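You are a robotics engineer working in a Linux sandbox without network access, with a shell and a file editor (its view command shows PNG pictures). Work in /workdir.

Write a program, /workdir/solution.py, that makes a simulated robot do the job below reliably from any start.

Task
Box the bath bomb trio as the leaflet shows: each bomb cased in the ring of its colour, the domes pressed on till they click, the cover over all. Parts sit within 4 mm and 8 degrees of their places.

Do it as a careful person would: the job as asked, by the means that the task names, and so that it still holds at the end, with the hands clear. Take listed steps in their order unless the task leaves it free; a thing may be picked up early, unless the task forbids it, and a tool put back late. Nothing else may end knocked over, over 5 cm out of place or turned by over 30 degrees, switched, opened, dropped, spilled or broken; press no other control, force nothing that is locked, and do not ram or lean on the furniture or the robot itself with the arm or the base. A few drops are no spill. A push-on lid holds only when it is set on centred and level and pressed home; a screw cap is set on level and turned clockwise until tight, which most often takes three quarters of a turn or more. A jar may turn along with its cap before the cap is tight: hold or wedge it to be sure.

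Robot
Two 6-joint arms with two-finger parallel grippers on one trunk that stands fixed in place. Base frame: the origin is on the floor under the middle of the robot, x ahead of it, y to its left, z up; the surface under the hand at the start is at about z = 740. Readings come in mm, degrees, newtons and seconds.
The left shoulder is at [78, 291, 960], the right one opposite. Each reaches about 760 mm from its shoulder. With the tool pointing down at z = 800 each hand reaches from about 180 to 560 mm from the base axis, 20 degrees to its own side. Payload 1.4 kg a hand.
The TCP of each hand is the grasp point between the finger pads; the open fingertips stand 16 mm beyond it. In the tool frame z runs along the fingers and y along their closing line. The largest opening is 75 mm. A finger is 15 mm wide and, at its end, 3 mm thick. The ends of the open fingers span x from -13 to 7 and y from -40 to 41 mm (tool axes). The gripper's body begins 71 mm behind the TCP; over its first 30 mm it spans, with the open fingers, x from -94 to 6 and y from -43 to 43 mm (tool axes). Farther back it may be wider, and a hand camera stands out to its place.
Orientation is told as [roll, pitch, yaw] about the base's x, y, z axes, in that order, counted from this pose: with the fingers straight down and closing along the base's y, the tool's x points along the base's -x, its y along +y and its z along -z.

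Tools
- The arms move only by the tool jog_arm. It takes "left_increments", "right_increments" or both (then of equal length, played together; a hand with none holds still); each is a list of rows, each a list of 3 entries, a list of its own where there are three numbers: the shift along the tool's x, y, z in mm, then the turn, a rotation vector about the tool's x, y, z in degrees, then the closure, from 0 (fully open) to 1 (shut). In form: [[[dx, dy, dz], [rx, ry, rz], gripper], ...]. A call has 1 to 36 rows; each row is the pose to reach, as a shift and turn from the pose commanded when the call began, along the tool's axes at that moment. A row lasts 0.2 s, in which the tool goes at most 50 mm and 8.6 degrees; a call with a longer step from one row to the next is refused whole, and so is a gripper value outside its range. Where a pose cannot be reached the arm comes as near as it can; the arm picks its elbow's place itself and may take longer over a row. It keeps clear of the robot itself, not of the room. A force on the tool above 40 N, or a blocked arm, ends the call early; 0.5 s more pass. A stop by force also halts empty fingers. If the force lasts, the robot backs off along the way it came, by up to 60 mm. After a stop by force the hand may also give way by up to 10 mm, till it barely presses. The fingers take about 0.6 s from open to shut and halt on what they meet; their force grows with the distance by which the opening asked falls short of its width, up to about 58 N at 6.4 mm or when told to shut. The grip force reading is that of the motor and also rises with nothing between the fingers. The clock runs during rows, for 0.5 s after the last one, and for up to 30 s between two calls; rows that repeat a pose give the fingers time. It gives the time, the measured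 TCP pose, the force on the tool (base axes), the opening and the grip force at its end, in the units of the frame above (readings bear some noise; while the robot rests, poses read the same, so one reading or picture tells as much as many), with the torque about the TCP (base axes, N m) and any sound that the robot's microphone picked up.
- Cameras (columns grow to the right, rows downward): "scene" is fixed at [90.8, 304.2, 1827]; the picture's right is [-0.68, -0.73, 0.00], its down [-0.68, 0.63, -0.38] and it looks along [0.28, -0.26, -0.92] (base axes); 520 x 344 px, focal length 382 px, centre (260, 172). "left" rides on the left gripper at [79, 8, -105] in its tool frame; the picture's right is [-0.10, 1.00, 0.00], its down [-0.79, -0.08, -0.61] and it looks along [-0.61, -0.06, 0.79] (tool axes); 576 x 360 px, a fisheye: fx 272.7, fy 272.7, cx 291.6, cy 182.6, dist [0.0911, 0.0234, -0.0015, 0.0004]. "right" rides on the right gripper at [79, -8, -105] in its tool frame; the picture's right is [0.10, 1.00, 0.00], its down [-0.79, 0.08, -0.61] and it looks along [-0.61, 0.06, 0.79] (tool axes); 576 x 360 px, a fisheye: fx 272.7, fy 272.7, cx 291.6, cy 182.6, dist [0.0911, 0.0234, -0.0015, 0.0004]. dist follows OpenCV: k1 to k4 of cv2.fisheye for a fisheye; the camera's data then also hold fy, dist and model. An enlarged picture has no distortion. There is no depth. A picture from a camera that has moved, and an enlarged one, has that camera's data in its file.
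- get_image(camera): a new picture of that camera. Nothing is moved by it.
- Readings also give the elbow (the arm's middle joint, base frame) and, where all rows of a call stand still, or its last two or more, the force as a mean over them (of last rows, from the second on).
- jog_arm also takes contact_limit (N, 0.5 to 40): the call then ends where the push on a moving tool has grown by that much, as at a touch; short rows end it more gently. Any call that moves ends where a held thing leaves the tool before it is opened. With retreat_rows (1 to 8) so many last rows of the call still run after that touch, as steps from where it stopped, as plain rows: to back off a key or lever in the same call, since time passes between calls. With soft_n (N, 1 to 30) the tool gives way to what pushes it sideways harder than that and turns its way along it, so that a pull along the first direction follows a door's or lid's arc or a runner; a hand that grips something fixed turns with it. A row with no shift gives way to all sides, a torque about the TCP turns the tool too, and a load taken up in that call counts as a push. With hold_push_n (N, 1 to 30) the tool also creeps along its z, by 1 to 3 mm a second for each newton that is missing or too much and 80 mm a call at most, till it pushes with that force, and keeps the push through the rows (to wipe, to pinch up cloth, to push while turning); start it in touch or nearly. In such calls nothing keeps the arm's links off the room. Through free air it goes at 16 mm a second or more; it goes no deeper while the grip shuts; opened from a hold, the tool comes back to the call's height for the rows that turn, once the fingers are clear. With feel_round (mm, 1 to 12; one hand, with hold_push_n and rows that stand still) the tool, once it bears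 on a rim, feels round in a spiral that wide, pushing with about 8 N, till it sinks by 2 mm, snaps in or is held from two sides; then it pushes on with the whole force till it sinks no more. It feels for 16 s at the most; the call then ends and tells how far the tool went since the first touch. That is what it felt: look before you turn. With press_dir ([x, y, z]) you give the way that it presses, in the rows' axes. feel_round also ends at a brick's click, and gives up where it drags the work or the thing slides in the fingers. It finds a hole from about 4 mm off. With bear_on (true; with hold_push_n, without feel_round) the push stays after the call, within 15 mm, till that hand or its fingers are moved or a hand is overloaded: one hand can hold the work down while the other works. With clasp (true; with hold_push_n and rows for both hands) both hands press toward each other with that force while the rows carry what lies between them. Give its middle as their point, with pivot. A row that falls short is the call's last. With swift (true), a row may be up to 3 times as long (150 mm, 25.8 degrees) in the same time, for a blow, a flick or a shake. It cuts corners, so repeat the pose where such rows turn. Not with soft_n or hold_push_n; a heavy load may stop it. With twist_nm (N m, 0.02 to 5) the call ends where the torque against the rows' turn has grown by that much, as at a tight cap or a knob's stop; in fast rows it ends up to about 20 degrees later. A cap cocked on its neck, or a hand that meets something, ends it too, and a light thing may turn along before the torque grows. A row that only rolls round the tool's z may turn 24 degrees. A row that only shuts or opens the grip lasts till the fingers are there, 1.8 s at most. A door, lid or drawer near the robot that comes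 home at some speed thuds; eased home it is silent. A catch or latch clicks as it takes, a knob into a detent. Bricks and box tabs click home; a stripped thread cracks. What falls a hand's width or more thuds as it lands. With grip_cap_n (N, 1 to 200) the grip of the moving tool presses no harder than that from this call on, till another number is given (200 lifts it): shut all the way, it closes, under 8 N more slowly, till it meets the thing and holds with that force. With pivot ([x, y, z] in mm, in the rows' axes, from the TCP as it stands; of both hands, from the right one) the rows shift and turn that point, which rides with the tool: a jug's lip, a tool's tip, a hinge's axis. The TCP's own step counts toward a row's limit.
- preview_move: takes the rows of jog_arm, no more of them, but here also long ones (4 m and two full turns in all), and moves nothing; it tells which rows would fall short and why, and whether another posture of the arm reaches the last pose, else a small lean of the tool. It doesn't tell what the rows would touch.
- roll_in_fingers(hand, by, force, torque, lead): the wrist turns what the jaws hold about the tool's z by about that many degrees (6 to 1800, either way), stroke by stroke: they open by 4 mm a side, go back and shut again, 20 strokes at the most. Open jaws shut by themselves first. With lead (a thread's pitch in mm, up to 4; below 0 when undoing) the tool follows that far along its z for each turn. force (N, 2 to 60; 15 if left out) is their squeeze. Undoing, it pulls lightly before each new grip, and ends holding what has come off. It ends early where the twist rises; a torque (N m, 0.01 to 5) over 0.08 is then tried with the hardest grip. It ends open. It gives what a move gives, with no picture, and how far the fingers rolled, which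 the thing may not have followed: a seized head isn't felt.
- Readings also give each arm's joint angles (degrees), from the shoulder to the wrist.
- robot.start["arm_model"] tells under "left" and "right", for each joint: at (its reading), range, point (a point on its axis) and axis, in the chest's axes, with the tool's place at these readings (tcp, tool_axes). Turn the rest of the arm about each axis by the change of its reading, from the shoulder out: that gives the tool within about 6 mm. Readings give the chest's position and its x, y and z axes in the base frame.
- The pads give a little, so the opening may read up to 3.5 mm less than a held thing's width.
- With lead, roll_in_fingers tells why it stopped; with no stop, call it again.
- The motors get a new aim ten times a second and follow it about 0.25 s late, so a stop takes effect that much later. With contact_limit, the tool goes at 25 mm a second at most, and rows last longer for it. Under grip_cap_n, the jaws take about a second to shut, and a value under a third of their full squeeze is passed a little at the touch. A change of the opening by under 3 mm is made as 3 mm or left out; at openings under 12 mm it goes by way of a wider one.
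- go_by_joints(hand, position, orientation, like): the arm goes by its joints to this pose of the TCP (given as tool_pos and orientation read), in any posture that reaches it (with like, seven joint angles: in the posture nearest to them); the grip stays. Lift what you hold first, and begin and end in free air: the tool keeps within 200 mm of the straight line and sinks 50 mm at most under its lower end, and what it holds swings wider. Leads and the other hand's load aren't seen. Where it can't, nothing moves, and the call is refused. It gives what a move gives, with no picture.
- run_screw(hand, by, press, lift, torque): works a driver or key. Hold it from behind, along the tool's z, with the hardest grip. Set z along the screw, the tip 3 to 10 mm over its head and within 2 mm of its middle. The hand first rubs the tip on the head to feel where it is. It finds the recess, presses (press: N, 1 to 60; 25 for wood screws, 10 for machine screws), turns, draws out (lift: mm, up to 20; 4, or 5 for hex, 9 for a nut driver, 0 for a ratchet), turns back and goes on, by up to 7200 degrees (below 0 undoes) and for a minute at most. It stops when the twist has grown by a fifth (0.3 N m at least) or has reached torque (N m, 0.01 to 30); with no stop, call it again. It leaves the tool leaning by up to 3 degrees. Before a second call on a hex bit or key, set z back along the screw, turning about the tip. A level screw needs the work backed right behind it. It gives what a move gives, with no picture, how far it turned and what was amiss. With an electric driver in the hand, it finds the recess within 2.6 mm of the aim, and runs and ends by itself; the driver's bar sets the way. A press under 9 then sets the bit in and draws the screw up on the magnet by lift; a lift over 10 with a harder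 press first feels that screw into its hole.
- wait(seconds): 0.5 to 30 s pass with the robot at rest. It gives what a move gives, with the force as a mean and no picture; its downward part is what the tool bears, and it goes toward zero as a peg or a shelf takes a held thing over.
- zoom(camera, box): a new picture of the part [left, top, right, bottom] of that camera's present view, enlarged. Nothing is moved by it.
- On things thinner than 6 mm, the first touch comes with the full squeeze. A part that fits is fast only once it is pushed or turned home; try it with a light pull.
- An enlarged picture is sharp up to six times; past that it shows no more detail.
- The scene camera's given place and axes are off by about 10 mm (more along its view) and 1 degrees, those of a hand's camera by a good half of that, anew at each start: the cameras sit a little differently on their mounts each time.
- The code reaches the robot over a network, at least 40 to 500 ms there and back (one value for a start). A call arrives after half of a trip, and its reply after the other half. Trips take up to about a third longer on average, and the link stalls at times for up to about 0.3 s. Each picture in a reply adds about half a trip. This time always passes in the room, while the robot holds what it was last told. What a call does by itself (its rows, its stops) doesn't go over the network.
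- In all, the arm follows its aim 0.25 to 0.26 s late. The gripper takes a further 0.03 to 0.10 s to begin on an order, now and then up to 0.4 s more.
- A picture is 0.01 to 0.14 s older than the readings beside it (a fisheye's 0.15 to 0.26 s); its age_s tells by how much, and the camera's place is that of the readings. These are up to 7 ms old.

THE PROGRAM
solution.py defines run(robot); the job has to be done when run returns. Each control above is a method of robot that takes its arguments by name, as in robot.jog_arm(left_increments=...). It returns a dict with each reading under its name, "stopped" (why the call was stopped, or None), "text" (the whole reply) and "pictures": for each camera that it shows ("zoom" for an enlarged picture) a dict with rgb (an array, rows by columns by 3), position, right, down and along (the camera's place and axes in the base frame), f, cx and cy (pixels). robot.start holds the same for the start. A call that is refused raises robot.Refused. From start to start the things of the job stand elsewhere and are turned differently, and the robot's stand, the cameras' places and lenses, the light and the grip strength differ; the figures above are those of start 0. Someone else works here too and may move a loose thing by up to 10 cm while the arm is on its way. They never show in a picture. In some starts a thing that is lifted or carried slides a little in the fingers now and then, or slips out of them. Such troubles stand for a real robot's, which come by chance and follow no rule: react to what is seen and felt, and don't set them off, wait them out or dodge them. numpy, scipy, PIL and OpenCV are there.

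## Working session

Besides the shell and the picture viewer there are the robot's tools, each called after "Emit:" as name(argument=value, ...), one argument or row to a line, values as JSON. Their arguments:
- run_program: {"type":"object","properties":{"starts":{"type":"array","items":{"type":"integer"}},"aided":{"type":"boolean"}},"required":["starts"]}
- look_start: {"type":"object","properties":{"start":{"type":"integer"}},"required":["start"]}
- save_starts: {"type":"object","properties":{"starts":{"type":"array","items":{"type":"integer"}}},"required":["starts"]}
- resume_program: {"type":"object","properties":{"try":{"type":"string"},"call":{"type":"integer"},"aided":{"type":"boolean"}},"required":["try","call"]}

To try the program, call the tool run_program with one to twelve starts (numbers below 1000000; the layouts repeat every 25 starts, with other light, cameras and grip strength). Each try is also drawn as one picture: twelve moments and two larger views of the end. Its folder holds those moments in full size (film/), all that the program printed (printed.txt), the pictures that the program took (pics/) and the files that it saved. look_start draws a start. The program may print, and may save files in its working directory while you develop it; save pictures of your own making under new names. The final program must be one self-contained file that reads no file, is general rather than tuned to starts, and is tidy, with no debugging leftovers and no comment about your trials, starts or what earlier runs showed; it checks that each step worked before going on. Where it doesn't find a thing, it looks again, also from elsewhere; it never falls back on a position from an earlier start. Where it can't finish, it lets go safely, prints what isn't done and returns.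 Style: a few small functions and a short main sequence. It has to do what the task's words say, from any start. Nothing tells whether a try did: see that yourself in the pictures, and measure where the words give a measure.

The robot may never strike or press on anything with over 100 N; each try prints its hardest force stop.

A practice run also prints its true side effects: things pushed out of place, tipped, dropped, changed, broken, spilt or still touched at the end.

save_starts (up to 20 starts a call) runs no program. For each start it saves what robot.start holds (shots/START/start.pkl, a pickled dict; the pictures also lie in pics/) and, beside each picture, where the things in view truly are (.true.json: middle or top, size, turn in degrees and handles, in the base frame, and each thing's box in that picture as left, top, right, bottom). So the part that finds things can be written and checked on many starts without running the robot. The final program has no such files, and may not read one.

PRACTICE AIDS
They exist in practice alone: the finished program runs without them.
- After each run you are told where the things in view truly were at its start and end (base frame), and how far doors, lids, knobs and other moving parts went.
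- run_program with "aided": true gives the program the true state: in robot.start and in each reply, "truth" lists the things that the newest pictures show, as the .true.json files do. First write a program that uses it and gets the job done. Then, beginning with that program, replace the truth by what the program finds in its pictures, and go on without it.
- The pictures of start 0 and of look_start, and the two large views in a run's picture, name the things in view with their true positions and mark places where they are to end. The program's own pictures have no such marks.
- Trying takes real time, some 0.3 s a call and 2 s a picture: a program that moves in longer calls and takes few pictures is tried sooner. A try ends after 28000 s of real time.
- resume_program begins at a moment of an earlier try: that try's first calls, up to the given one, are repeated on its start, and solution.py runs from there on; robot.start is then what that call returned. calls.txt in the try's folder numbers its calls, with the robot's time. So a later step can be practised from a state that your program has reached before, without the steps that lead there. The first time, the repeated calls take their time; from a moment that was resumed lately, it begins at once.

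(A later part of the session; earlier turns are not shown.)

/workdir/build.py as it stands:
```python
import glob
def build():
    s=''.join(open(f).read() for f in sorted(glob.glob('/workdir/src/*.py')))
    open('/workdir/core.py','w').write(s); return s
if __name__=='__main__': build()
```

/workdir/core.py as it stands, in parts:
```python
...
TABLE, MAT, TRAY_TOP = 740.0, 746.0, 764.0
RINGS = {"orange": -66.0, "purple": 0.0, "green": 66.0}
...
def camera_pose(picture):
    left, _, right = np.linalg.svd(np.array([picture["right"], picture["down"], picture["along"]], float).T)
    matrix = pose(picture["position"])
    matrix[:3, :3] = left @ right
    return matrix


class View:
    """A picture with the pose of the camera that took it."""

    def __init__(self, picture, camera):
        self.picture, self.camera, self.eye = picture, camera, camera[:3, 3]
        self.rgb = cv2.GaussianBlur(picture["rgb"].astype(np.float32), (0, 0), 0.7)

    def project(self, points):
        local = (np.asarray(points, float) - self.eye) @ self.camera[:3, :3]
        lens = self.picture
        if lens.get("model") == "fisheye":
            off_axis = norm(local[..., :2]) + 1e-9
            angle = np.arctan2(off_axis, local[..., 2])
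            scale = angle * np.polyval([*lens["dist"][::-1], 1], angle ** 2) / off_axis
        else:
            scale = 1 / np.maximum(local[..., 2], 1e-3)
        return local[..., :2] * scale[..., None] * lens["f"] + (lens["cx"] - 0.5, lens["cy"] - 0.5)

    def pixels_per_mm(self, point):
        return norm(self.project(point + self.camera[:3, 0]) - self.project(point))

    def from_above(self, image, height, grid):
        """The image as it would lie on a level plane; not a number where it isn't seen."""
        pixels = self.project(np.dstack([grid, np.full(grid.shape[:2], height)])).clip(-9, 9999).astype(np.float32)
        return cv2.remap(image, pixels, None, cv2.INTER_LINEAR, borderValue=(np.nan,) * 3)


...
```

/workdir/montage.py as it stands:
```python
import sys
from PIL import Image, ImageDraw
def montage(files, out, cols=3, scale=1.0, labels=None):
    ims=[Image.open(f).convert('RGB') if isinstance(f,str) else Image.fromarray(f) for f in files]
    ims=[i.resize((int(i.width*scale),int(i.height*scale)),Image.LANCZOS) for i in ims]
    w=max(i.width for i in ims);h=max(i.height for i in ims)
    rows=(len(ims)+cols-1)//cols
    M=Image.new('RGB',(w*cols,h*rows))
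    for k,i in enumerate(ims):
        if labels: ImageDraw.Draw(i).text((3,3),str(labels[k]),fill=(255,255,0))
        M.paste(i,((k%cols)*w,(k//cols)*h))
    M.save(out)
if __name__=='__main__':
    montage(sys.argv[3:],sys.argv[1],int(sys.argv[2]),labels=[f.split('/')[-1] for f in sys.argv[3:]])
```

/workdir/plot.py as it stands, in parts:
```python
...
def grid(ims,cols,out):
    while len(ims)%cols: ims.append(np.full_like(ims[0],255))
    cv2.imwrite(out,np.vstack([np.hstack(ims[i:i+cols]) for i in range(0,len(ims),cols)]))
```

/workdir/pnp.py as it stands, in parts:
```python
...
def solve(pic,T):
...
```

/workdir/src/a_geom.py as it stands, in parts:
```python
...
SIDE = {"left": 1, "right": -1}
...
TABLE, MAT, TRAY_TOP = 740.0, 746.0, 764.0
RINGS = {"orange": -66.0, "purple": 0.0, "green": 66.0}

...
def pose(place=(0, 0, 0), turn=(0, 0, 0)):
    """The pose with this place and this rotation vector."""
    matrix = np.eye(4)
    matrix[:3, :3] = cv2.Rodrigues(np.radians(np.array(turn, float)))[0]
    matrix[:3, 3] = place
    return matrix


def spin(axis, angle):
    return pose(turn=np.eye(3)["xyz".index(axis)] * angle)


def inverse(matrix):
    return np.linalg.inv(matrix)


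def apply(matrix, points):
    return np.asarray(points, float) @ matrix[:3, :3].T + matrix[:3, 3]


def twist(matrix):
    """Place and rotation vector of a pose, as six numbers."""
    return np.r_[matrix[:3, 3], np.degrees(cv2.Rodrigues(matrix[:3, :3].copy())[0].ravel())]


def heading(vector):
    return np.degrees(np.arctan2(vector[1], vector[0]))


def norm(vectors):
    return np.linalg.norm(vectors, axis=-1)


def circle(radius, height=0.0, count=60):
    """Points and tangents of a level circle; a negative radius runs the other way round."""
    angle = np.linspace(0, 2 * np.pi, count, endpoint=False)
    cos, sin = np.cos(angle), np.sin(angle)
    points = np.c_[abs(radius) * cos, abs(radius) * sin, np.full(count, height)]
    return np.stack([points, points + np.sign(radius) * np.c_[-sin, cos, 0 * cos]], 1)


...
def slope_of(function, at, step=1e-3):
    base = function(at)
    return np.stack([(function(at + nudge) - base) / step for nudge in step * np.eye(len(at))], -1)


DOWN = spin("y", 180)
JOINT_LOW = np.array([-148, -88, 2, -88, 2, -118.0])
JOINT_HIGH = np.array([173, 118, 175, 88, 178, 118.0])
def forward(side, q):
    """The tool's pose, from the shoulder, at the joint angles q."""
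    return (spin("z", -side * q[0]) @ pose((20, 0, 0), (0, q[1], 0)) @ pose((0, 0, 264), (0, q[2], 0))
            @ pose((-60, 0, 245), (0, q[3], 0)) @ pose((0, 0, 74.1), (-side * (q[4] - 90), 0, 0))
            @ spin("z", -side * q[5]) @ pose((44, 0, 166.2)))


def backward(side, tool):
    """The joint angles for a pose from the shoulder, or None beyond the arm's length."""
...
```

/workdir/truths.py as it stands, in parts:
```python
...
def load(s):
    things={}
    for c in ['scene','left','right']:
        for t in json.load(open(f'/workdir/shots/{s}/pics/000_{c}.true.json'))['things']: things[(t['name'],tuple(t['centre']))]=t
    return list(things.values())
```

```bash
cd /workdir && cat > src/b_view.py <<'E'

# ---------------------------------------------------------------- pictures

def camera_pose(picture):
    left, _, right = np.linalg.svd(np.array([picture["right"], picture["down"], picture["along"]], float).T)
    matrix = pose(picture["position"])
    matrix[:3, :3] = left @ right
    return matrix


def sample(image, pixels):
    """The image between its pixels; not a number outside it."""
    return cv2.remap(image, pixels.clip(-9, 9999).astype(np.float32), None, cv2.INTER_LINEAR,
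                     borderValue=(np.nan,) * 3)


class View:
    """A picture, in logarithms so that shade doesn't change a contrast, with its camera's pose."""

    def __init__(self, picture, camera):
        self.lens, self.camera, self.eye = picture, camera, camera[:3, 3]
        self.image = np.log(cv2.GaussianBlur(picture["rgb"].astype(np.float32), (0, 0), 0.7) + 8)

    def project(self, points):
        local = (np.asarray(points, float) - self.eye) @ self.camera[:3, :3]
        lens = self.lens
        if lens.get("model") == "fisheye":
            off_axis = norm(local[..., :2]) + 1e-9
            angle = np.arctan2(off_axis, local[..., 2])
            scale = angle * np.polyval([*lens["dist"][::-1], 1], angle ** 2) / off_axis
        else:
            scale = 1 / np.maximum(local[..., 2], 1.0)
        return local[..., :2] * scale[..., None] * lens["f"] + (lens["cx"] - 0.5, lens["cy"] - 0.5)

    def hide(self, points):
        """Blank out what lies behind the convex body with these corners."""
        between = (points[:, None] + points[None]).reshape(-1, 3) / 2
        hull = cv2.convexHull(self.project(between).clip(-5000, 5000).astype(np.int32))
        cv2.fillConvexPoly(self.image, hull, (np.nan,) * 3)

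    def from_above(self, grid, height):
        return sample(self.image, self.project(np.dstack([grid, np.full(grid.shape[:2], height)])))

    def edges(self, curve, colours, reach):
        """Look across a curve for the step whose colour is stronger on its left.

        Gives each point's way to the step in mm, the step's strength, and how a shift of the
        point shortens that way."""
        points, pixels = curve[:, 0], self.project(curve)
        tangent = pixels[:, 1] - pixels[:, 0]
        normal = tangent[:, ::-1] * (1, -1) / (norm(tangent)[:, None] + 1e-9)
        shifts = self.project(points[:, None] + np.eye(3)) - pixels[:, :1]
        scale = np.sqrt((shifts ** 2).sum((1, 2)) / 2)[:, None]
        pitch = max(0.1, 0.3 / np.median(scale))
        steps = np.arange(-int(reach / pitch) - 8, int(reach / pitch) + 9) * pitch
        profile = sample(self.image, pixels[:, :1] + (normal * scale)[:, None] * steps[:, None])
        profile = (profile * colours[:, None]).sum(2)
        rise = cv2.filter2D(profile, -1, np.sign(np.arange(-7.0, 8))[None] * np.hanning(17)[1:-1] / 3.5)[:, 7:-7]
        seen = np.isfinite(rise[:, rise.shape[1] // 2])
        rise = np.nan_to_num(rise)
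        best = (rise * (1 - 0.4 * (steps[7:-7] / reach) ** 2)).argmax(1).clip(1, rise.shape[1] - 2)
        before, peak, after = (rise[np.arange(len(best)), best + k] for k in (-1, 0, 1))
        fraction = ((before - after) / np.minimum(2 * (before + after - 2 * peak), -1e-6)).clip(-1, 1)
        return (steps[7 + best] + fraction * pitch, np.where(seen, peak, np.nan),
                (shifts @ normal[:, :, None])[..., 0] / scale)


def fit(view, outline, start, freedom, reaches=(6, 4, 2.5, 1.5, 1, 1)):
    """Move a thing's outline onto the edges in the view.

    Gives the pose, the share of the visible outline that lies on an edge, and the share that is visible."""
    place = start.copy()
    stiffness = np.diag(1 / np.square(freedom))
    for reach in reaches:
        parts = outline(apply(inverse(place), view.eye))
        curve = apply(place, np.concatenate([points for points, _ in parts]))
        colours = np.concatenate([np.tile(colour, (len(points), 1)) for points, colour in parts])
        way, strength, pull = view.edges(curve, colours, reach)
        design = np.c_[pull, np.radians(np.cross(curve[:, 0] - place[:3, 3], pull))]
        so_far = np.r_[place[:3, 3] - start[:3, 3], twist(place @ inverse(start))[3:]]
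        step = np.zeros(6)
        for slack in reach * np.array([1, 0.6, 0.4, 0.25, 0.2, 0.2]):
            weight = np.nan_to_num(strength).clip(0, 1) / (1 + ((way - design @ step) / slack) ** 2) ** 2 / slack ** 2
            step = np.linalg.solve(design.T * weight @ design + stiffness,
                                   design.T * weight @ way - stiffness @ so_far)
        place = pose(place[:3, 3] + step[:3], step[3:]) @ pose(-place[:3, 3]) @ place
    seen = np.isfinite(strength)
    good = (strength[seen] > 0.4) & (abs(way - design @ step)[seen] < 0.45)
    return place, good.sum() / max(seen.sum(), 1), seen.mean()

E
cat > src/c_things.py <<'E'

# ---------------------------------------------------------------- the things

BRIGHT = np.array([1.0, 1.0, 1.0]) / 3
TINTS = {"orange": (0.43, 0.75), "purple": (0.32, -0.36), "green": (-0.19, 0.6)}


def tint(image, red_green, green_blue, spread):
    """How well each pixel has this tint, from 0 to 1."""
    red, green, blue = np.moveaxis(image, -1, 0)
    return np.exp(-((red - green - red_green) ** 2 + (green - blue - green_blue) ** 2 / 4) / (2 * spread ** 2))


def band_mean(image, inner, outer, pitch):
    """Mean over a ring round each pixel; what isn't seen counts as nothing."""
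    span = np.arange(-int(outer / pitch), int(outer / pitch) + 1) * pitch
    radius = np.hypot(span[:, None], span)
    kernel = ((radius >= inner) & (radius <= outer)).astype(np.float32)
    return cv2.filter2D(np.nan_to_num(image), -1, kernel / kernel.sum(), borderType=cv2.BORDER_CONSTANT)


def level_grid(low, high, pitch):
    return np.stack(np.meshgrid(*(np.arange(a, b, pitch) for a, b in zip(low, high)), indexing="ij"), -1)


def tray_outline(eye):
    return [(circle(radius) + (offset, 0, 0), BRIGHT * 2) for offset in RINGS.values() for radius in (31, -24.6)]


def spot_tray(view, grid):
    """The likeliest pose of three coloured rings in a row."""
    above = view.from_above(grid, TRAY_TOP)
    bright = (above.mean(2) - 4.1).clip(0, 0.4) / 0.4
    rings = {}
    for colour in RINGS:
        coloured = tint(above, *TINTS[colour], 0.16) * bright
        rings[colour] = np.max([band_mean(coloured, 25 * size, 31 * size, 2) - band_mean(coloured, 0, 21 * size, 2)
                                - band_mean(coloured, 35 * size, 41 * size, 2) for size in (0.88, 1, 1.13)], 0)
    peaks = np.argwhere((rings["purple"] == maximum_filter(rings["purple"], 15)) & (rings["purple"] > 0.05))
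    best, found = 0.0, None
    for peak in peaks:
        arms = np.concatenate([circle(radius / 2, count=120)[:, 0, :2] for radius in range(56, 78, 2)])
        scores = rings["purple"][tuple(peak)] + sum(map_coordinates(rings[colour], (peak + way * arms).T, order=1)
                                                    for colour, way in (("green", 1), ("orange", -1)))
        if scores.max() > best:
            best, arm = scores.max(), arms[scores.argmax()]
            centre = np.r_[grid[tuple(peak)], TRAY_TOP]
            found = pose(view.eye + (centre - view.eye) * 33 / norm(arm), (0, 0, heading(arm)))
    return found,best

E
cat > dbg.py <<'E'
import numpy as np,cv2,core as c
from montage import montage
np.set_printoptions(precision=2,suppress=True,linewidth=200)
def draw(v,parts,M=np.eye(4),scale=1,col=(255,0,255),im=None):
    if im is None:
        im=v.lens['rgb'].copy(); m=~np.isfinite(v.image[...,0]); im[m]=im[m]*.7+[0,0,50]
        im=cv2.resize(im,None,fx=scale,fy=scale,interpolation=cv2.INTER_CUBIC)
    for X,_ in parts:
        for p in (v.project(c.apply(M,X[:,0]))+.5)*scale-.5:
            if abs(p).max()<5000: cv2.circle(im,(int(round(p[0])),int(round(p[1]))),1 if scale>1 else 0,col,-1)
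    return im
def tpose(t,z=None):
    return c.pose([*t['centre'][:2],t['centre'][2] if z is None else z],(0,0,t['yaw']))
E
python3 build.py; cat > t1.py <<'E'
import pickle,time
from dbg import *
TC=pickle.load(open('truecam009.pkl','rb')); G=c.level_grid((200,-300),(700,300),2); ims=[]
for (s,h,k),M in TC.items():
    T,res=pickle.load(open(f'runs/009_start{s}/res.pkl','rb'))
    e=[e for e in res if e['hand']==h and e['k']==k and e['box'] is None][0]; v=c.View(e['pic'],c.camera_pose(e['pic']))
    t=[t for t in T if t['name']=='gift tray'][0]; W=v.camera@c.inverse(M)@tpose(t,764)
    t0=time.time();P,b=c.spot_tray(v,G);t1=time.time()
    F,good,seen=c.fit(v,c.tray_outline,P,[20,20,20,6,6,6])
    print(s,h[0],k,'%.2f %.2f %.2f'%(b,good,seen),c.twist(c.inverse(W)@P),c.twist(c.inverse(W)@F),'%.2f %.2f'%(t1-t0,time.time()-t1))
E
python3 t1.py
```

```text
0 l 0 1.90 0.31 1.00 [ -2.27 -11.92   9.54   1.18  -0.14  -0.5 ] [ -2.06 -13.02   9.8    0.83   0.44   0.18] 0.29 0.02
0 r 0 2.13 0.36 1.00 [-12.14 -11.1  -13.36  -3.13   2.54  -2.86] [-5.63 -3.46 -5.39 -4.12  1.21 -1.78] 0.27 0.02
0 l 3 2.02 0.41 1.00 [ 0.33 -3.49  4.87 -1.8  -0.48 -0.55] [ 0.63 -5.59  8.42 -0.22  0.31  0.38] 0.22 0.02
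0 r 3 2.22 0.44 1.00 [-2.72 -0.33 -4.22 -4.7   0.09  0.8 ] [ 2.64  1.63  5.73 -4.27 -1.32 -0.28] 0.22 0.02
1 l 0 2.52 0.35 1.00 [ 2.34 -7.02  5.22 -2.78  1.54  2.09] [ 1.28 -6.11  3.68  2.46  1.54  2.6 ] 0.22 0.02
1 r 0 2.61 0.33 1.00 [ 0.78  1.37  0.69 -0.65 -0.7  -0.22] [ 4.8   8.21  6.87 -0.08 -1.52  1.5 ] 0.22 0.02
1 l 3 2.13 0.38 1.00 [-0.25 -0.48  0.59 -1.72  2.57  2.27] [ 6.78 -7.07 13.11  0.58 -1.92  0.07] 0.22 0.02
1 r 3 2.21 0.38 1.00 [ 5.23  3.69  9.25 -0.97 -2.56  2.61] [ 4.52  3.95  8.82 -2.26 -1.07  0.2 ] 0.21 0.02
11 l 0 1.86 0.28 1.00 [-3.23  6.    6.63  1.32 -1.66  0.23] [-0.83  4.8   3.64 -1.96 -3.42  3.68] 0.23 0.02
11 r 0 2.08 0.30 1.00 [ -9.99 -12.89  10.38   2.04   2.02   1.17] [-5.59 -6.85  3.61 -0.34  1.09 -0.72] 0.23 0.02
11 l 3 2.37 0.32 1.00 [-4.04  2.99  7.21  1.63 -0.71 -0.25] [-7.81  5.06 11.74  0.31  1.59  0.52] 0.23 0.02
11 r 3 2.03 0.28 1.00 [-10.43  -5.3   11.73  -0.42   2.86   3.13] [-7.19 -4.81  8.12  0.73  1.29  1.01] 0.23 0.02
13 l 0 1.02 0.37 1.00 [36.26  1.65 31.89  0.85 -2.51  2.01] [24.94  1.26 21.29 -0.11 -1.63  0.38] 0.23 0.02
13 r 0 1.39 0.27 1.00 [-12.78  21.18  16.77   0.76   2.35  -2.78] [-10.05  15.78  10.9    2.45   1.69  -1.79] 0.23 0.02
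13 l 3 1.36 0.29 1.00 [ 9.21  5.66 15.74 -1.63 -3.52  2.67] [ 6.93  5.97 12.99 -0.29 -2.29  1.14] 0.23 0.02
13 r 3 1.68 0.24 1.00 [-2.41 11.38 12.49 -0.04  1.32 -2.66] [-0.62  3.26  2.36 -0.33 -1.52  0.75] 0.23 0.02
17 l 0 1.95 0.36 1.00 [ 3.31  1.54 -2.32 -1.56 -0.74  0.35] [-15.94  -3.84  14.02   2.54   1.02   0.3 ] 0.23 0.02
17 r 0 1.93 0.36 1.00 [  7.71 -10.06   8.51   4.36  -1.76  -1.96] [  9.87 -13.12   9.49  -2.16  -1.6   -1.18] 0.24 0.02
17 l 3 1.74 0.33 1.00 [-10.63  -9.64  17.59  -1.25   2.63   0.64] [-7.46 -6.61 13.14  0.09  2.46  1.26] 0.23 0.02
17 r 3 2.28 0.36 1.00 [ 1.14 -5.81  5.62  4.34  2.54  2.14] [ 0.81 -4.31  4.32  1.73  0.71  0.84] 0.23 0.02
18 l 0 1.56 0.25 1.00 [-25.82 -30.56  20.23   2.1    1.97   3.44] [-24.35 -28.29  15.81  -1.11   2.19   1.88] 0.23 0.02
18 r 0 2.15 0.29 1.00 [ 8.05 -3.38  7.41 -5.12  0.36 -1.52] [11.88 -5.34  9.61 -4.41 -0.4  -0.02] 0.22 0.02
18 l 3 1.60 0.23 1.00 [ -3.96 -12.07  12.24  -1.38   0.45   0.77] [-3.2  -9.04  5.65 -4.74  0.63  0.97] 0.23 0.02
18 r 3 2.04 0.30 1.00 [ 4.4  -5.55  9.42 -2.73 -1.94 -1.04] [ 2.49 -4.07  5.28  0.4   0.1  -0.03] 0.24 0.02
20 l 0 0.70 0.34 0.85 [-29.75  -8.18  20.26  -0.63   3.58   3.11] [-27.55  -8.17  16.44  -2.85   1.26   0.54] 0.23 0.02
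20 r 0 2.14 0.39 1.00 [ 5.64 -3.46  7.79 -2.36 -0.7   0.44] [13.88 -7.81 18.53 -1.33 -2.47 -0.54] 0.23 0.02
20 l 3 1.49 0.38 1.00 [-21.37 -11.51  26.85   2.93   4.46   3.01] [-14.42  -8.39  18.37   1.69   1.83   0.86] 0.23 0.02
20 r 3 2.14 0.43 1.00 [-0.07 -3.42  7.43 -2.47 -0.62  1.43] [ 0.89 -4.06  9.27 -0.07 -0.3   0.44] 0.22 0.02
23 l 0 2.32 0.32 1.00 [ 14.06 -17.5   18.54  -0.7   -2.43  -1.32] [ 10.33 -15.    12.07  -2.96  -2.04  -0.31] 0.23 0.02
23 r 0 2.02 0.30 1.00 [ 2.3  11.46  8.63  0.83 -1.26  2.62] [ 2.77  7.87  4.24  1.93 -1.67  2.19] 0.23 0.02
23 l 3 2.43 0.33 1.00 [ 3.01 -0.59  5.44 -2.16 -2.27  1.91] [ 8.04 -3.26 12.52 -3.23 -4.29  0.46] 0.24 0.02
23 r 3 1.76 0.31 1.00 [ 2.57  6.05  8.24  2.42 -1.45 -0.12] [ 3.62  6.18  7.58 -0.71 -2.25  1.34] 0.24 0.02
24 l 0 1.84 0.24 1.00 [-7.18  8.05  5.65 -0.25 -1.26  3.44] [-12.19  15.38   9.7    1.79   1.3    0.59] 0.23 0.02
24 r 0 2.00 0.31 1.00 [-18.54 -32.5   27.05  -1.01   4.35   6.75] [ -9.96 -17.57  13.08  -2.75   2.34   2.61] 0.24 0.02
24 l 3 1.52 0.24 1.00 [-5.87  3.11  5.69  1.16 -0.65  1.27] [-12.1    5.76  12.44   3.72   2.85   1.01] 0.23 0.02
24 r 3 1.07 0.20 1.00 [ 0.98  5.19 -4.2  -3.24  2.61  2.88] [-8.38 -8.65 13.05 -0.31  0.41 -0.33] 0.23 0.02
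3 l 0 2.50 0.34 1.00 [-15.57  -9.99  14.66   4.36   2.08   1.58] [-16.7  -11.51  15.23   0.35   1.56   0.83] 0.24 0.02
3 r 0 2.63 0.29 1.00 [11.34 -6.68  9.01  2.02 -1.44 -1.75] [12.98 -7.44  9.76 -0.62 -1.45 -0.64] 0.24 0.02
3 l 3 2.57 0.44 1.00 [ 1.29  0.67 -0.82  3.27 -0.76 -1.09] [-1.7  -4.59  6.04  0.74  1.65  0.93] 0.24 0.02
3 r 3 2.49 0.37 1.00 [-0.8   1.18 -0.64  2.44 -1.18  0.57] [ 5.12 -7.42 10.23  0.23 -2.69 -1.43] 0.24 0.02
5 l 0 1.98 0.33 1.00 [-11.55  -7.28   8.01   0.05  -0.35   0.14] [-23.2  -16.23  14.47  -2.67   0.93   0.52] 0.24 0.02
5 r 0 1.76 0.37 1.00 [ 9.5  -8.25 10.12  2.22  0.09 -0.05] [ 6.18 -7.5   7.18  1.69  0.52  0.45] 0.24 0.02
5 l 3 1.21 0.19 1.00 [-2.45 -6.06  5.11  0.54  0.6   0.08] [ -8.97 -12.17  12.17   1.47   1.44   0.97] 0.23 0.02
5 r 3 2.09 0.32 1.00 [ 0.22 -6.    5.55  2.4   2.35  3.82] [ 0.78 -4.09  4.    1.48 -0.04  0.07] 0.24 0.02
7 l 0 1.81 0.33 1.00 [ 5.21  3.74 -4.37 -4.34 -0.83 -0.91] [-20.38 -10.94  11.48  -1.56   1.09   0.14] 0.24 0.02
7 r 0 2.13 0.31 1.00 [ 8.44 -7.59  9.63 -1.77 -0.91 -1.4 ] [ 6.3  -6.58  7.6   0.46 -0.19 -0.19] 0.24 0.02
7 l 3 0.92 0.29 1.00 [ 1.1   1.18 -1.5  -4.96  3.65  2.15] [-6.11 -6.64  6.27 -1.87 -0.04 -0.2 ] 0.24 0.02
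7 r 3 2.18 0.33 1.00 [ 0.81 -4.38  4.85 -0.99 -2.11 -0.73] [ 0.83 -5.53  6.43  0.32  0.32  0.22] 0.24 0.02
```

```bash
cd /workdir && python3 - <<'E'
import re
p='src/b_view.py'; s=open(p).read()
s=s.replace('''    """A picture, in logarithms so that shade doesn't change a contrast, with its camera's pose."""''','''    """A picture with the pose of the camera that took it."""''')
s=s.replace('''np.log(cv2.GaussianBlur(picture["rgb"].astype(np.float32), (0, 0), 0.7) + 8)''','''cv2.GaussianBlur(picture["rgb"].astype(np.float32), (0, 0), 0.7) + 8''')
s=s.replace('''        return sample(self.image, self.project(np.dstack([grid, np.full(grid.shape[:2], height)])))''','''        """The logarithm of the picture as it would lie on a level plane."""
        return np.log(sample(self.image, self.project(np.dstack([grid, np.full(grid.shape[:2], height)]))))''')
s=s.replace('''        profile = (profile * colours[:, None]).sum(2)
''','''        light = np.nan_to_num(profile, nan=100).mean((1, 2))[:, None]
        profile = (profile * colours[:, None]).sum(2) / light
''')
open(p,'w').write(s)
E
python3 build.py; cat > t1.py <<'E'
import pickle,time
from dbg import *
TC=pickle.load(open('truecam009.pkl','rb')); G=c.level_grid((200,-300),(700,300),2); ims=[];E=[]
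for (s,h,k),M in TC.items():
    T,res=pickle.load(open(f'runs/009_start{s}/res.pkl','rb'))
    e=[e for e in res if e['hand']==h and e['k']==k and e['box'] is None][0]; v=c.View(e['pic'],c.camera_pose(e['pic']))
    t=[t for t in T if t['name']=='gift tray'][0]; W=v.camera@c.inverse(M)@tpose(t,764)
    P,b=c.spot_tray(v,G)
    F,good,seen=c.fit(v,c.tray_outline,P,[20,20,20,6,6,6],(8,8,6,4,2.5,1.5,1.5))
    row=[good,seen,*c.twist(c.inverse(W)@F)]
    for z in res:
        if z['hand']==h and z['k']==k and z['box']:
            vz=c.View(z['pic'],v.camera); uv=vz.project(c.apply(F,[[-90,0,0],[90,0,0]]))
            if uv.min()>0 and uv.max()<576:
                Z,g2,s2=c.fit(vz,c.tray_outline,F,[20,20,20,6,6,6]); print(s,h[0],k,'%.2f %.2f'%(good,g2),c.twist(c.inverse(W)@F),c.twist(c.inverse(W)@Z))
                u=vz.project(Z[:3,3]).astype(int); ims.append(draw(vz,c.tray_outline(0),Z)[max(0,u[1]-170):u[1]+170,max(0,u[0]-170):u[0]+170])
    E.append(row)
E=np.array(E);print(E.mean(0),E.std(0),E.min(0))
montage(ims[:4],'v/a.png',cols=4,scale=1)
E
python3 t1.py
```

```text
0 l 0 0.48 0.58 [ -1.82 -11.06   8.66   0.28   0.43   0.17] [ -1.95 -12.41  10.11  -0.04   0.5    0.29]
0 r 0 0.45 0.61 [-3.8  -2.76 -3.87 -2.65  0.84 -1.32] [ 1.04  1.55  1.6  -1.67  0.01 -0.64]
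0 l 3 0.44 0.46 [ 0.52 -4.36  6.78 -1.05  0.26  0.27] [ 0.42 -4.62  7.42 -0.79  0.29  0.2 ]
0 r 3 0.50 0.52 [ 1.25  0.71  2.54 -3.06 -0.77 -0.25] [ 1.51  0.78  3.46 -3.17 -1.03 -0.12]
1 r 0 0.40 0.55 [ 2.02  3.3   2.79  0.25 -0.71  0.76] [ 2.14  4.03  3.69  0.53 -0.7   0.87]
1 l 3 0.38 0.37 [ 5.42 -5.41 10.38 -0.08 -1.43  0.17] [ 5.44 -5.66 10.86  0.2  -1.46  0.17]
1 r 3 0.40 0.42 [ 3.46  2.69  6.47 -1.19 -1.25  0.56] [ 3.73  2.74  7.18 -1.13 -1.59  0.83]
17 l 0 0.43 0.59 [-17.02  -3.27  13.99   0.35   0.92   0.36] [-19.24  -3.5   16.1    0.35   1.17   0.4 ]
17 r 0 0.45 0.55 [ 4.77 -6.33  4.43 -1.   -0.9  -0.14] [ 4.51 -5.76  5.35  0.21 -0.85 -0.15]
20 r 0 0.46 0.55 [10.55 -5.84 14.11 -1.84 -1.89 -0.39] [10.68 -5.79 14.44 -2.14 -2.09 -0.54]
20 l 3 0.42 0.51 [-11.38  -6.13  14.28   1.38   1.21   0.64] [-11.02  -5.81  14.33   1.65   0.91   0.47]
20 r 3 0.50 0.53 [ 0.62 -3.18  7.44 -1.49 -0.28  0.44] [ 0.43 -2.94  7.4  -1.52 -0.24  0.43]
3 l 0 0.43 0.68 [-10.96  -7.4    9.95   0.42   0.83   0.34] [-13.03  -8.72  12.29   0.45   1.06   0.48]
3 r 0 0.38 0.61 [ 5.72 -3.32  4.04 -0.76 -0.8  -0.23] [ 7.65 -3.84  5.95 -0.48 -1.08 -0.59]
5 r 0 0.35 0.79 [ 11.43 -11.45  12.13   0.07  -0.16  -0.03] [ 23.36 -22.49  26.11   1.24  -2.67  -2.19]
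7 r 3 0.43 0.51 [ 0.69 -4.68  5.68 -1.09  0.91  0.79] [ 0.43 -4.2   5.6  -0.16  0.85  0.58]
[ 0.4   1.   -1.33 -3.32  7.08 -0.29 -0.04  0.33] [0.07 0.02 7.75 5.7  4.07 1.4  1.19 0.72] [  0.23   0.84 -17.96 -16.21  -3.87  -4.17  -3.23  -1.32]
```

View /workdir/v/a.png

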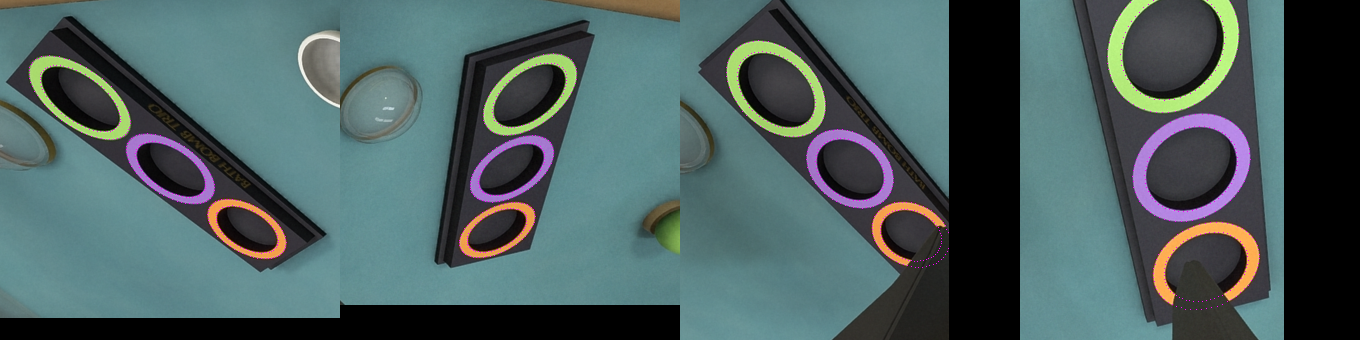

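```bash
cd /workdir && cat > t2.py <<'E'
import pickle,time
from dbg import *
TC=pickle.load(open('truecam009.pkl','rb')); G=c.level_grid((200,-300),(700,300),2); V=[]
for (s,h,k),M in TC.items():
    T,res=pickle.load(open(f'runs/009_start{s}/res.pkl','rb'))
    t=[t for t in T if t['name']=='gift tray'][0]; W=tpose(t,764)
    for z in res:
        if z['hand']==h and z['k']==k and z['box']:
            vz=c.View(z['pic'],M); uv=vz.project(c.apply(W,[[-90,0,0],[90,0,0]]))
            if uv.min()>0 and uv.max()<576: V.append((vz,W))
ro,ri=31,24.6
for it in range(4):
    ol=lambda e:[(c.circle(r)+(o,0,0),c.BRIGHT*2) for o in(-66,0,66) for r in(ro,-ri)]
    R=[]
    for v,W in V:
        Z,g,s=c.fit(v,ol,W,[20,20,20,6,6,6],(6,4,3,3,3))
        R.append([g]+[np.nanmedian(v.edges(c.apply(Z,p),np.tile(w,(len(p),1)),2)[0]) for p,w in ol(0)]+list(c.twist(c.inverse(W)@Z)))
    R=np.array(R); m=np.median(R,0); print(ro,ri,m,R.std(0)); ro-=m[1:7:2].mean(); ri+=m[2:7:2].mean()
E
python3 t2.py
```

```text
31 24.6 [ 0.63 -0.21 -0.5  -0.17 -0.5  -0.2  -0.49  0.48 -4.27  7.12 -0.66 -0.33  0.22] [0.14 0.37 0.22 0.04 0.11 0.06 0.13 7.74 4.94 5.06 1.15 0.93 0.57]
31.191241087763697 24.104568464344474 [ 1.   -0.08 -0.12 -0.05 -0.1  -0.07 -0.11  0.46 -3.64  6.72 -0.57 -0.37  0.26] [0.08 0.39 0.27 0.03 0.06 0.04 0.07 6.54 3.96 4.07 1.12 0.76 0.43]
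31.260595263367822 23.993573993028825 [ 1.   -0.03 -0.05  0.01 -0.03 -0.01 -0.01  0.48 -3.69  6.71 -0.56 -0.3   0.25] [0.08 0.39 0.37 0.04 0.06 0.05 0.07 6.46 3.84 3.95 1.11 0.75 0.42]
31.270333113013447 23.964050958676076 [ 1.   -0.01 -0.03  0.02 -0.01  0.    0.01  0.5  -3.74  6.72 -0.53 -0.3   0.25] [0.08 0.4  0.37 0.04 0.06 0.05 0.07 6.5  3.85 3.93 1.11 0.76 0.42]
```

```bash
cd /workdir && cat > t3.py <<'E'
import pickle,time
from dbg import *
from scipy.optimize import least_squares
TC=pickle.load(open('truecam009.pkl','rb'))
def sph(eye,r=22.5):
    D=np.linalg.norm(eye); a=np.cross([0,0,1],eye/D); s=np.linalg.norm(a)
    return c.apply(c.pose(eye*r*r/D**2,a/s*np.degrees(np.arctan2(s,eye[2]/D))),c.circle(r*np.sqrt(1-r*r/D**2)))
COL={'orange':np.array([3,-3,0.]),'purple':np.array([1.5,-3,1.5]),'green':np.array([0,2,-2.])}
out=[]
for (s,h,k),M in TC.items():
    if h!='left': continue
    T,res=pickle.load(open(f'runs/009_start{s}/res.pkl','rb'))
    t=[t for t in T if t['name']=='gift tray'][0]; W=tpose(t,764)
    B=[np.r_[b['centre'][:2],b['foot_top_z'][0]+22.5] for b in T if b['name']=='small bath bomb']
    O=[];RG=[]
    for z in res:
        if z['hand']==h and z['k']==k and z['box']:
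            v=c.View(z['pic'],M)
            for b in B:
                uv=v.project(b)
                if uv.min()>50 and uv.max()<526:
                    F,g,_=max((c.fit(v,lambda e:[(sph(e),w)],c.pose(b),[10,10,10,.1,.1,.1]) for w in COL.values()),key=lambda r:r[1])
                    if g>.7:O.append((b,F[:3,3]))
            for o in(-66,0,66):
                b=c.apply(W,[o,0,0]); uv=v.project(b)
                if uv.min()>50 and uv.max()<526:
                    F,g,_=c.fit(v,lambda e:[(c.circle(r),c.BRIGHT*2) for r in(31.27,-23.96)],c.pose(b),[10,10,10,3,3,3])
                    if g>.85:RG.append((o,F[:3,3]))
    if len({tuple(b) for b,_ in O})<2 or len({o for o,_ in RG})<3: continue
    def f(x):
        N=c.inverse(M@c.pose(x[:3],x[3:6])); u=lambda p:p/np.linalg.norm(p)
        P=O+[(c.apply(W,[o*x[6]/66,0,0]),F) for o,F in RG]
        return np.concatenate([300*(u(c.apply(N,b))-u(c.apply(c.inverse(M),F))) for b,F in P])
    r=least_squares(f,np.r_[np.zeros(6),66]); sd=np.sqrt(np.linalg.inv(r.jac.T@r.jac)[6,6])*.3
    N=c.inverse(M@c.pose(r.x[:3],r.x[3:6]))
    print(s,k,len(O),r.x[6].round(2),sd.round(2),r.fun.std().round(2),np.array([22.5*np.linalg.norm(c.apply(N,b))/np.linalg.norm(F-M[:3,3]) for b,F in O]))
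E
python3 t3.py
```

```text
0 0 2 68.15 0.42 0.01 [22.36 22.41]
20 3 2 68.01 0.57 0.1 [22.46 22.53]
3 0 3 68.09 0.55 0.01 [22.41 22.44 22.33]
3 3 3 68.06 0.36 0.02 [22.38 22.35 22.25]
```

```bash
cd /workdir && sed -i 's/RINGS = {"orange": -66.0, "purple": 0.0, "green": 66.0}/RINGS = {"orange": -68.0, "purple": 0.0, "green": 68.0}/' src/a_geom.py && sed -i 's/for radius in (31, -24.6)/for radius in (32.15, -24.75)/; s/range(56, 78, 2)/range(58, 80, 2)/; s/\* 33 \/ norm(arm)/* 34 \/ norm(arm)/; s/    return found,best/    return found/' src/c_things.py && cat > src/d_arm.py <<'E'

# ---------------------------------------------------------------- the arms

FRICTION = np.array([0.5, 1.8, 1.25, 1.25, 1.2, 0.8])    # how far a joint's aim must lead it
SAG = np.array([0, -0.3, -0.15, 0, 0, 0])
FINGER_TIP = np.array([(x, y, 16.5) for x in (7.5, -7.5) for y in (-0.5, 3.5)])
FINGER_WAIST = np.array([(x, y, -10) for x in (7.5, -32) for y in (-0.5, 7.5)])
FINGER_ROOT = np.array([(x, y, -48) for x in (7.5, -94) for y in (-0.5, 27)])


class Trouble(Exception):
    """A step didn't go as it should."""


class Arm:
    """One arm: its corrected kinematics, its moves and its camera."""

    def __init__(self, robot, name):
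        self.robot, self.name, self.side = robot, name, SIDE[name]
        self.shoulder = pose((60, 300 * self.side, 960))
        self.errors = np.zeros(12)    # of the arm's base (shift, turn) and of its six joints
        self.doubt = np.diag(np.square([25, 25, 20, 2.5, 2.5, 3, 0.1, 3, 3, 3, 3, 3.0]))
        self.lens = robot.start["pictures"][name]
        self.closure = 0.0
        self.read(robot.start)
        self.mount = inverse(self.aim_for(self.q)) @ camera_pose(self.lens)
        self.aim = None

    def read(self, reply):
        self.reply, self.opening = reply, reply[self.name + "_opening"]
        told = pose(reply[self.name + "_tool_pos"])
        told[:3, :3] = Rotation.from_euler("xyz", reply[self.name + "_orientation"], degrees=True).as_matrix()
        self.q = backward(self.side, inverse(self.shoulder) @ told @ DOWN)

    def aim_for(self, q):
        return self.shoulder @ forward(self.side, q)

    def tool_at(self, q, errors):
        return self.shoulder @ pose(errors[:3], errors[3:6]) @ forward(self.side, q + errors[6:])

    @property
    def tool(self):
        return self.tool_at(self.q, self.errors)

    def joints_for(self, tool):
        """The joint readings at which the tool truly has this pose, or None out of reach."""
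        q = backward(self.side, inverse(self.shoulder @ pose(self.errors[:3], self.errors[3:6])) @ tool)
        if q is None:
            return None
        q = q - self.errors[6:]
        return q if (q > JOINT_LOW + 4).all() and (q < JOINT_HIGH - 4).all() and q[2] > 26 else None

    def calibrate(self, seen, known):
        """Correct the arm's errors by a thing of known pose that its camera has just seen."""
        held = inverse(self.tool) @ seen

        def miss(errors):
            return twist(inverse(known) @ self.tool_at(self.q, errors) @ held)

        self.doubt += np.diag(np.square([0.4, 0.4, 0.4, 0.03, 0.03, 0.03, 0, 0.03, 0.03, 0.05, 0.05, 0.05]))
        before = self.errors
        for _ in range(3):
            slope = slope_of(miss, self.errors)
            spread = slope @ self.doubt @ slope.T + np.diag(np.square([1, 1, 1, 0.5, 0.4, 0.3]))
            gain = self.doubt @ slope.T @ np.linalg.inv(spread)
            self.errors = before - gain @ (miss(self.errors) + slope @ (before - self.errors))
        self.doubt -= gain @ slope @ self.doubt
        return self.tool @ held

    def take_aim(self):
        """Give the robot a known aim, from which the rows of later calls count."""
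        self.aim = self.aim_for(self.q + SAG)
        turn = Rotation.from_matrix((self.aim @ DOWN)[:3, :3]).as_euler("xyz", degrees=True)
        self.read(self.robot.go_by_joints(hand=self.name, position=self.aim[:3, 3].tolist(),
                                          orientation=turn.tolist()))

    def play(self, aims, **options):
        """Send joint aims, one a row, with more rows wherever a step would be too long."""
        poses, last = [], self.aim
        for aim in map(self.aim_for, aims):
            step = twist(inverse(last) @ aim)
            count = int(max(norm(step[:3]) / 48, norm(step[3:]) / 8.2)) + 1
            poses += [last @ pose(*np.split(step * (k + 1) / count, 2)) for k in range(count)]
            last = aim
        for first in range(0, len(poses), 36):
            part = poses[first:first + 36]
            steps = [twist(inverse(self.aim) @ aim).tolist() for aim in part]
            rows = [[step[:3], step[3:], self.closure] for step in steps]
            self.read(self.robot.jog_arm(**{self.name + "_increments": rows}, **options))
            self.aim = part[-1]
            if self.reply["stopped"]:
                raise Trouble(self.reply["stopped"])

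    def path(self, goal, speed):
        """Joint angles, one a row, along a smooth way round the shoulder to the goal."""
        ends = [forward(self.side, np.r_[0, q[1:]])[:3, 3] for q in (self.q, goal)]
        length = norm(forward(self.side, goal)[:3, 3] - forward(self.side, self.q)[:3, 3])
        count = int(max(length / speed * 7.5, abs(goal - self.q).max() / 4.5)) + 1
        for share in 0.5 - 0.5 * np.cos(np.pi * np.arange(1, count + 1) / count):
            q = self.q + share * (goal - self.q)
            tool = forward(self.side, q)
            tool[:3, 3] = apply(spin("z", -self.side * q[0]), ends[0] + share * (ends[1] - ends[0]))
            straight = backward(self.side, tool)
            yield q if straight is None or abs(straight - q).max() > 30 else straight

    def move(self, tool, speed=180):
        """Go to a pose, each joint's aim leading it by its friction."""
        goal = self.joints_for(tool)
        if goal is None:
            raise Trouble(f"the {self.name} hand can't reach there")
        way = np.array([self.q, *self.path(goal, speed)])
        lead, aims = (goal - self.q).clip(-0.1, 0.1) * 10, []
        for before, q in zip(way, way[1:]):
            lead = (lead + 10 * (q - before)).clip(-1, 1)
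            aims.append(q + SAG + FRICTION * lead)
        self.play([aims[0] - way[1] + way[0], *aims, aims[-1], aims[-1], (aims[-1] + goal + SAG) / 2, goal + SAG])

    def grip(self, opening, **options):
        self.closure = float(1 - opening / 75)
        rows = [[[0, 0, 0], [0, 0, 0], self.closure]]
        self.read(self.robot.jog_arm(**{self.name + "_increments": rows}, **options))

    def fingers(self, opening):
        """The corners of the fingers' convex parts, in the tool's frame."""
        return [(np.r_[part] + (0, opening / 2, 0)) * (1, side, 1) for side in (1, -1)
                for part in ((FINGER_TIP, FINGER_WAIST), (FINGER_WAIST, FINGER_ROOT))]

    def look(self, points=None):
        """A view from the hand, enlarged to these points, with the fingers blanked out."""
        camera = self.tool @ self.mount
        if points is None:
            picture = self.robot.get_image(camera=self.name)["pictures"][self.name]
        else:
            pixels = View(self.lens, camera).project(points).clip(0, (576, 360))
            half = np.clip(np.ptp(pixels, axis=0).max() / 2, 48, 180)
            middle = ((pixels.min(0) + pixels.max(0)) / 2).clip(half, (576 - half, 360 - half))
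            box = np.r_[middle - half, middle + half].round().astype(int).tolist()
            picture = self.robot.zoom(camera=self.name, box=box)["pictures"]["zoom"]
        view = View(picture, camera)
        for part in self.fingers(self.opening):
            view.hide(apply(self.tool, part))
        return view

    def find_mount(self, views):
        """Correct the camera's place on the hand by where it shows the open fingertips."""
        view = View(self.lens, self.mount)
        brightest = np.max([other.lens["rgb"].max(2) for other in views], 0).astype(np.float32)
        tips, seen = np.array([(7, -39, 16.0), (7, 39, 16.0)]), []
        for tip in tips:
            pixel = view.project(tip)
            along = pixel - view.project(tip + (0, np.sign(tip[1]) * 2, -20))
            along /= norm(along)
            patch = pixel + level_grid((-48, -30), (30, 30), 0.2) @ (along, along[::-1] * (-1, 1))
            shade = sample(brightest, patch)
            dark, light = np.percentile(shade[:40], 10), np.median(shade[250:])
            finger = cv2.morphologyEx(np.uint8(shade < dark + min((light - dark) / 2, 30)), cv2.MORPH_OPEN,
                                      np.ones((15, 15)))
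            labels = cv2.connectedComponents(finger)[1]
            rows, columns = np.nonzero(labels == np.bincount(labels[:30][finger[:30] > 0]).argmax())
            seen.append(patch[rows.max(), round(columns[rows > rows.max() - 20].mean())])

        def miss(shift):
            return (view.project(tips - shift) - seen).ravel()

        shift = np.zeros(3)
        for _ in range(4):
            shift -= np.linalg.lstsq(slope_of(miss, shift), miss(shift), rcond=None)[0]
        if norm(shift) < 20:
            self.mount = pose(shift) @ self.mount
        return shift, miss(shift)


def tool_pose(point, yaw, lean):
    """The hand at a point, its fingers leaning toward this heading and closing across it."""
    return pose(point) @ spin("z", yaw) @ spin("y", 180 - lean)

E
python3 build.py; cat > rec.py <<'E'
"""dev: records the robot's calls and pictures"""
import pickle,numpy as np
class Rec:
    def __init__(s,robot):
        s.robot=robot; s.start=robot.start; s.Refused=robot.Refused; s.truth={}; s.log=[]; s.note(robot.start); s.last=[]
    def note(s,r):
        s.last=r.get('truth',[])
        for t in s.last: s.truth[t['name'],tuple(t['centre'])]=t
    def __getattr__(s,n):
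        def f(**k):
            r=getattr(s.robot,n)(**k); s.note(r); s.log.append((n,k,{a:b for a,b in r.items() if a!='pictures'})); return r
        return f
E
cat > exp.py <<'E'
from dbg import *
import pickle
from rec import Rec
def ball(p,r): return np.asarray(p)+r*np.r_[np.eye(3),-np.eye(3)]
MOVES=[]
_move=c.Arm.move
def move(self,tool,speed=180):
    q0=self.q.copy(); g=self.joints_for(tool); _move(self,tool,speed); MOVES.append((self.name,q0,g,self.q.copy(),speed))
c.Arm.move=move
def setup(robot):
    A=[c.Arm(robot,h) for h in c.SIDE]; tray=None; out=[]
    G=c.level_grid((200,-300),(700,300),2)
    for a in A:
        a.take_aim(); a.move(c.tool_pose((270,400*a.side,1000),0,-3))
    for a in A:
        V=[]
        for p,yaw,lean in (((270,400,1000),0,-3),((330,350,1000),0,12),((330,130,1000),0,8),((260,130,980),0,-3)):
            a.move(c.tool_pose(np.array(p)*(1,a.side,1),yaw,lean)); V.append((a.q.copy(),a.look()))
        print('mount',*a.find_mount([v for q,v in V]))
        T=[t for t in robot.truth.values() if 'tray' in t['name']][0]; known=tpose(T,764)
        for p,yaw,lean in (((0,0,0),0,0),((T['centre'][0]-60,T['centre'][1],900),-20*a.side,15),((330,300,1000),-30*a.side,5)):
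            if p[0]: a.move(c.tool_pose(np.array(p)*(1,a.side if p[2]>950 else 1,1),yaw,lean))
            v=a.look(); P=c.spot_tray(v,G)
            v=a.look(c.apply(P,[(x,y,0) for x in(-115,115) for y in(-45,45)])); F,g,s=c.fit(v,c.tray_outline,P,[20,20,20,6,6,6],(8,8,6,4,2.5,1.5,1,1))
            pre=c.twist(c.inverse(known)@F)
            if g>.7 and s>.6: F=a.calibrate(F,known)
            print(a.name[0],'%.2f %.2f'%(g,s),pre,c.twist(c.inverse(known)@F)[:3])
        print(a.errors)
        a.move(c.tool_pose((250,450*a.side,1000),0,0))
    return A,known,list(robot.truth.values())
def stance(a,p,leans=range(15,55,5),psi=0):
    yaw=c.heading(np.asarray(p)-a.shoulder[:3,3])+psi
    for lean in leans:
        if all(a.joints_for(c.tool_pose(np.asarray(p)+[0,0,h],yaw,lean)) is not None for h in(0,90)): return yaw,lean
E
cat > solution.py <<'E'
import sys; sys.path.insert(0,'/workdir')
from exp import *
def run(robot):
    robot=Rec(robot); A,tray,T=setup(robot); res=[]
    try:
      for a in A:
        for t in sorted(T,key=lambda t:t['centre'][1]):
            n=t['name'].split()[-1]; p=np.array(t['centre'])
            if n in('board','leaflet','tray') or (p[1]>0)!=(a.side>0): continue
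            p[2]={'cup':768,'bomb':768,'dome':764,'cover':826}[n]
            st=stance(a,p)
            if st is None: print('far',n,p); continue
            a.move(c.tool_pose([*p[:2],910],*st))
            for h in (80,45) if n!='cover' else (80,40):
                a.move(c.tool_pose(p+[0,0,h],*st))
                v=a.look(ball(t['centre'],140 if n=='cover' else 70 if h==80 else 45))
                res.append(dict(t=t,hand=a.name,h=h,st=st,pic=v.lens,camera=v.camera,tool=a.tool,open=a.opening))
            a.move(c.tool_pose([*p[:2],910],*st))
        a.move(c.tool_pose((250,450*a.side,1000),0,0))
    finally: pickle.dump((T,res,MOVES),open('res.pkl','wb'))
E
```

```text
(no output)
```

Emit:
run_program(
  starts=[7],
  aided=true,
)

```text
start 7: the program crashed; ended at 20 s after 14 calls; force stops 0; side effects: none; picture: runs/011_start7/film.png
truly, at the start (base frame, mm): gift tray middle [497.0, -106.0, 755.0], turned -89.0 degrees; case cup middle [361.0, -90.0, 760.0], turned -121.0 degrees; small bath bomb middle [567.0, 218.0, 768.0], turned -152.0 degrees; case cup middle [330.0, 166.0, 760.0], turned 68.0 degrees; small bath bomb middle [344.0, 254.0, 768.0], turned -115.0 degrees; case cup middle [624.0, 330.0, 754.0], turned 158.0 degrees; small bath bomb middle [396.0, 91.0, 768.0], turned -179.0 degrees; ribboned cover middle [589.0, -465.0, 788.0], turned -48.0 degrees; case dome middle [376.0, -218.0, 762.0], turned -124.0 degrees; case dome middle [338.0, -377.0, 762.0], turned 58.0 degrees; case dome middle [392.0, -473.0, 762.0], turned 27.0 degrees; bath bomb board middle [447.0, -107.0, 747.0], turned -89.0 degrees
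truly, at the end (base frame, mm): gift tray middle [497.0, -106.0, 755.0], turned -89.0 degrees; case cup middle [361.0, -90.0, 760.0], turned -121.0 degrees; small bath bomb middle [567.0, 218.0, 768.0], turned -152.0 degrees; case cup middle [330.0, 166.0, 760.0], turned 68.0 degrees; small bath bomb middle [344.0, 254.0, 768.0], turned -115.0 degrees; case cup middle [624.0, 330.0, 754.0], turned 158.0 degrees; small bath bomb middle [396.0, 91.0, 768.0], turned -179.0 degrees; ribboned cover middle [589.0, -465.0, 788.0], turned -48.0 degrees; case dome middle [376.0, -218.0, 762.0], turned -124.0 degrees; case dome middle [338.0, -377.0, 762.0], turned 58.0 degrees; case dome middle [392.0, -473.0, 762.0], turned 27.0 degrees; bath bomb board middle [447.0, -107.0, 747.0], turned -89.0 degrees
mount [-4.3   1.23 12.27] [-0.04 -0.4   0.03  0.38]
l 1.00 0.29 [38.12 -5.87 36.96  4.37 -3.95 -2.98] [38.12 -5.87 36.96]
Traceback (most recent call last):
  File "solution.py", line 4, in run
    robot=Rec(robot); A,tray,T=setup(robot); res=[]
                               ~~~~~^^^^^^^
  File "/workdir/exp.py", line 22, in setup
    if p[0]: a.move(c.tool_pose(np.array(p)*(1,a.side if p[2]>950 else 1,1),yaw,lean))
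             ~~~~~~^^^^^^^^^^^^^^^^^^^^^^^^^^^^^^^^^^^^^^^^^^^^^^^^^^^^^^^^^^^^^^^^^^^
  File "/workdir/exp.py", line 8, in move
    q0=self.q.copy(); g=self.joints_for(tool); _move(self,tool,speed); MOVES.append((self.name,q0,g,self.q.copy(),speed))
                                               ~~~~~^^^^^^^^^^^^^^^^^
  File "/workdir/core.py", line 355, in move
    raise Trouble(f"the {self.name} hand can't reach there")
core.Trouble: the left hand can't reach there
```

```bash
cd /workdir && python3 - <<'E'
p='exp.py'; s=open(p).read()
a=s.index("        for p,yaw,lean in (((0,0,0)"); b=s.index("            v=a.look(); P=")
s=s[:a]+'''        for k in range(4):
            C=known[:3,3]; u=C-a.shoulder[:3,3]; u[2]=0; u/=c.norm(u)
            p=C-u*(70,70,30,90)[k]+[0,0,(230,130,70,170)[k]]; yaw,lean=stance(a,p-[0,0,90],range((5,15,20,10)[k],50,5),(0,-25,0,25)[k]) or stance(a,p-[0,0,90])
            a.move(c.tool_pose(p,yaw,lean))
'''+s[b:].replace('s>.6','s>.4')
open(p,'w').write(s)
E
```

```text
(no output)
```

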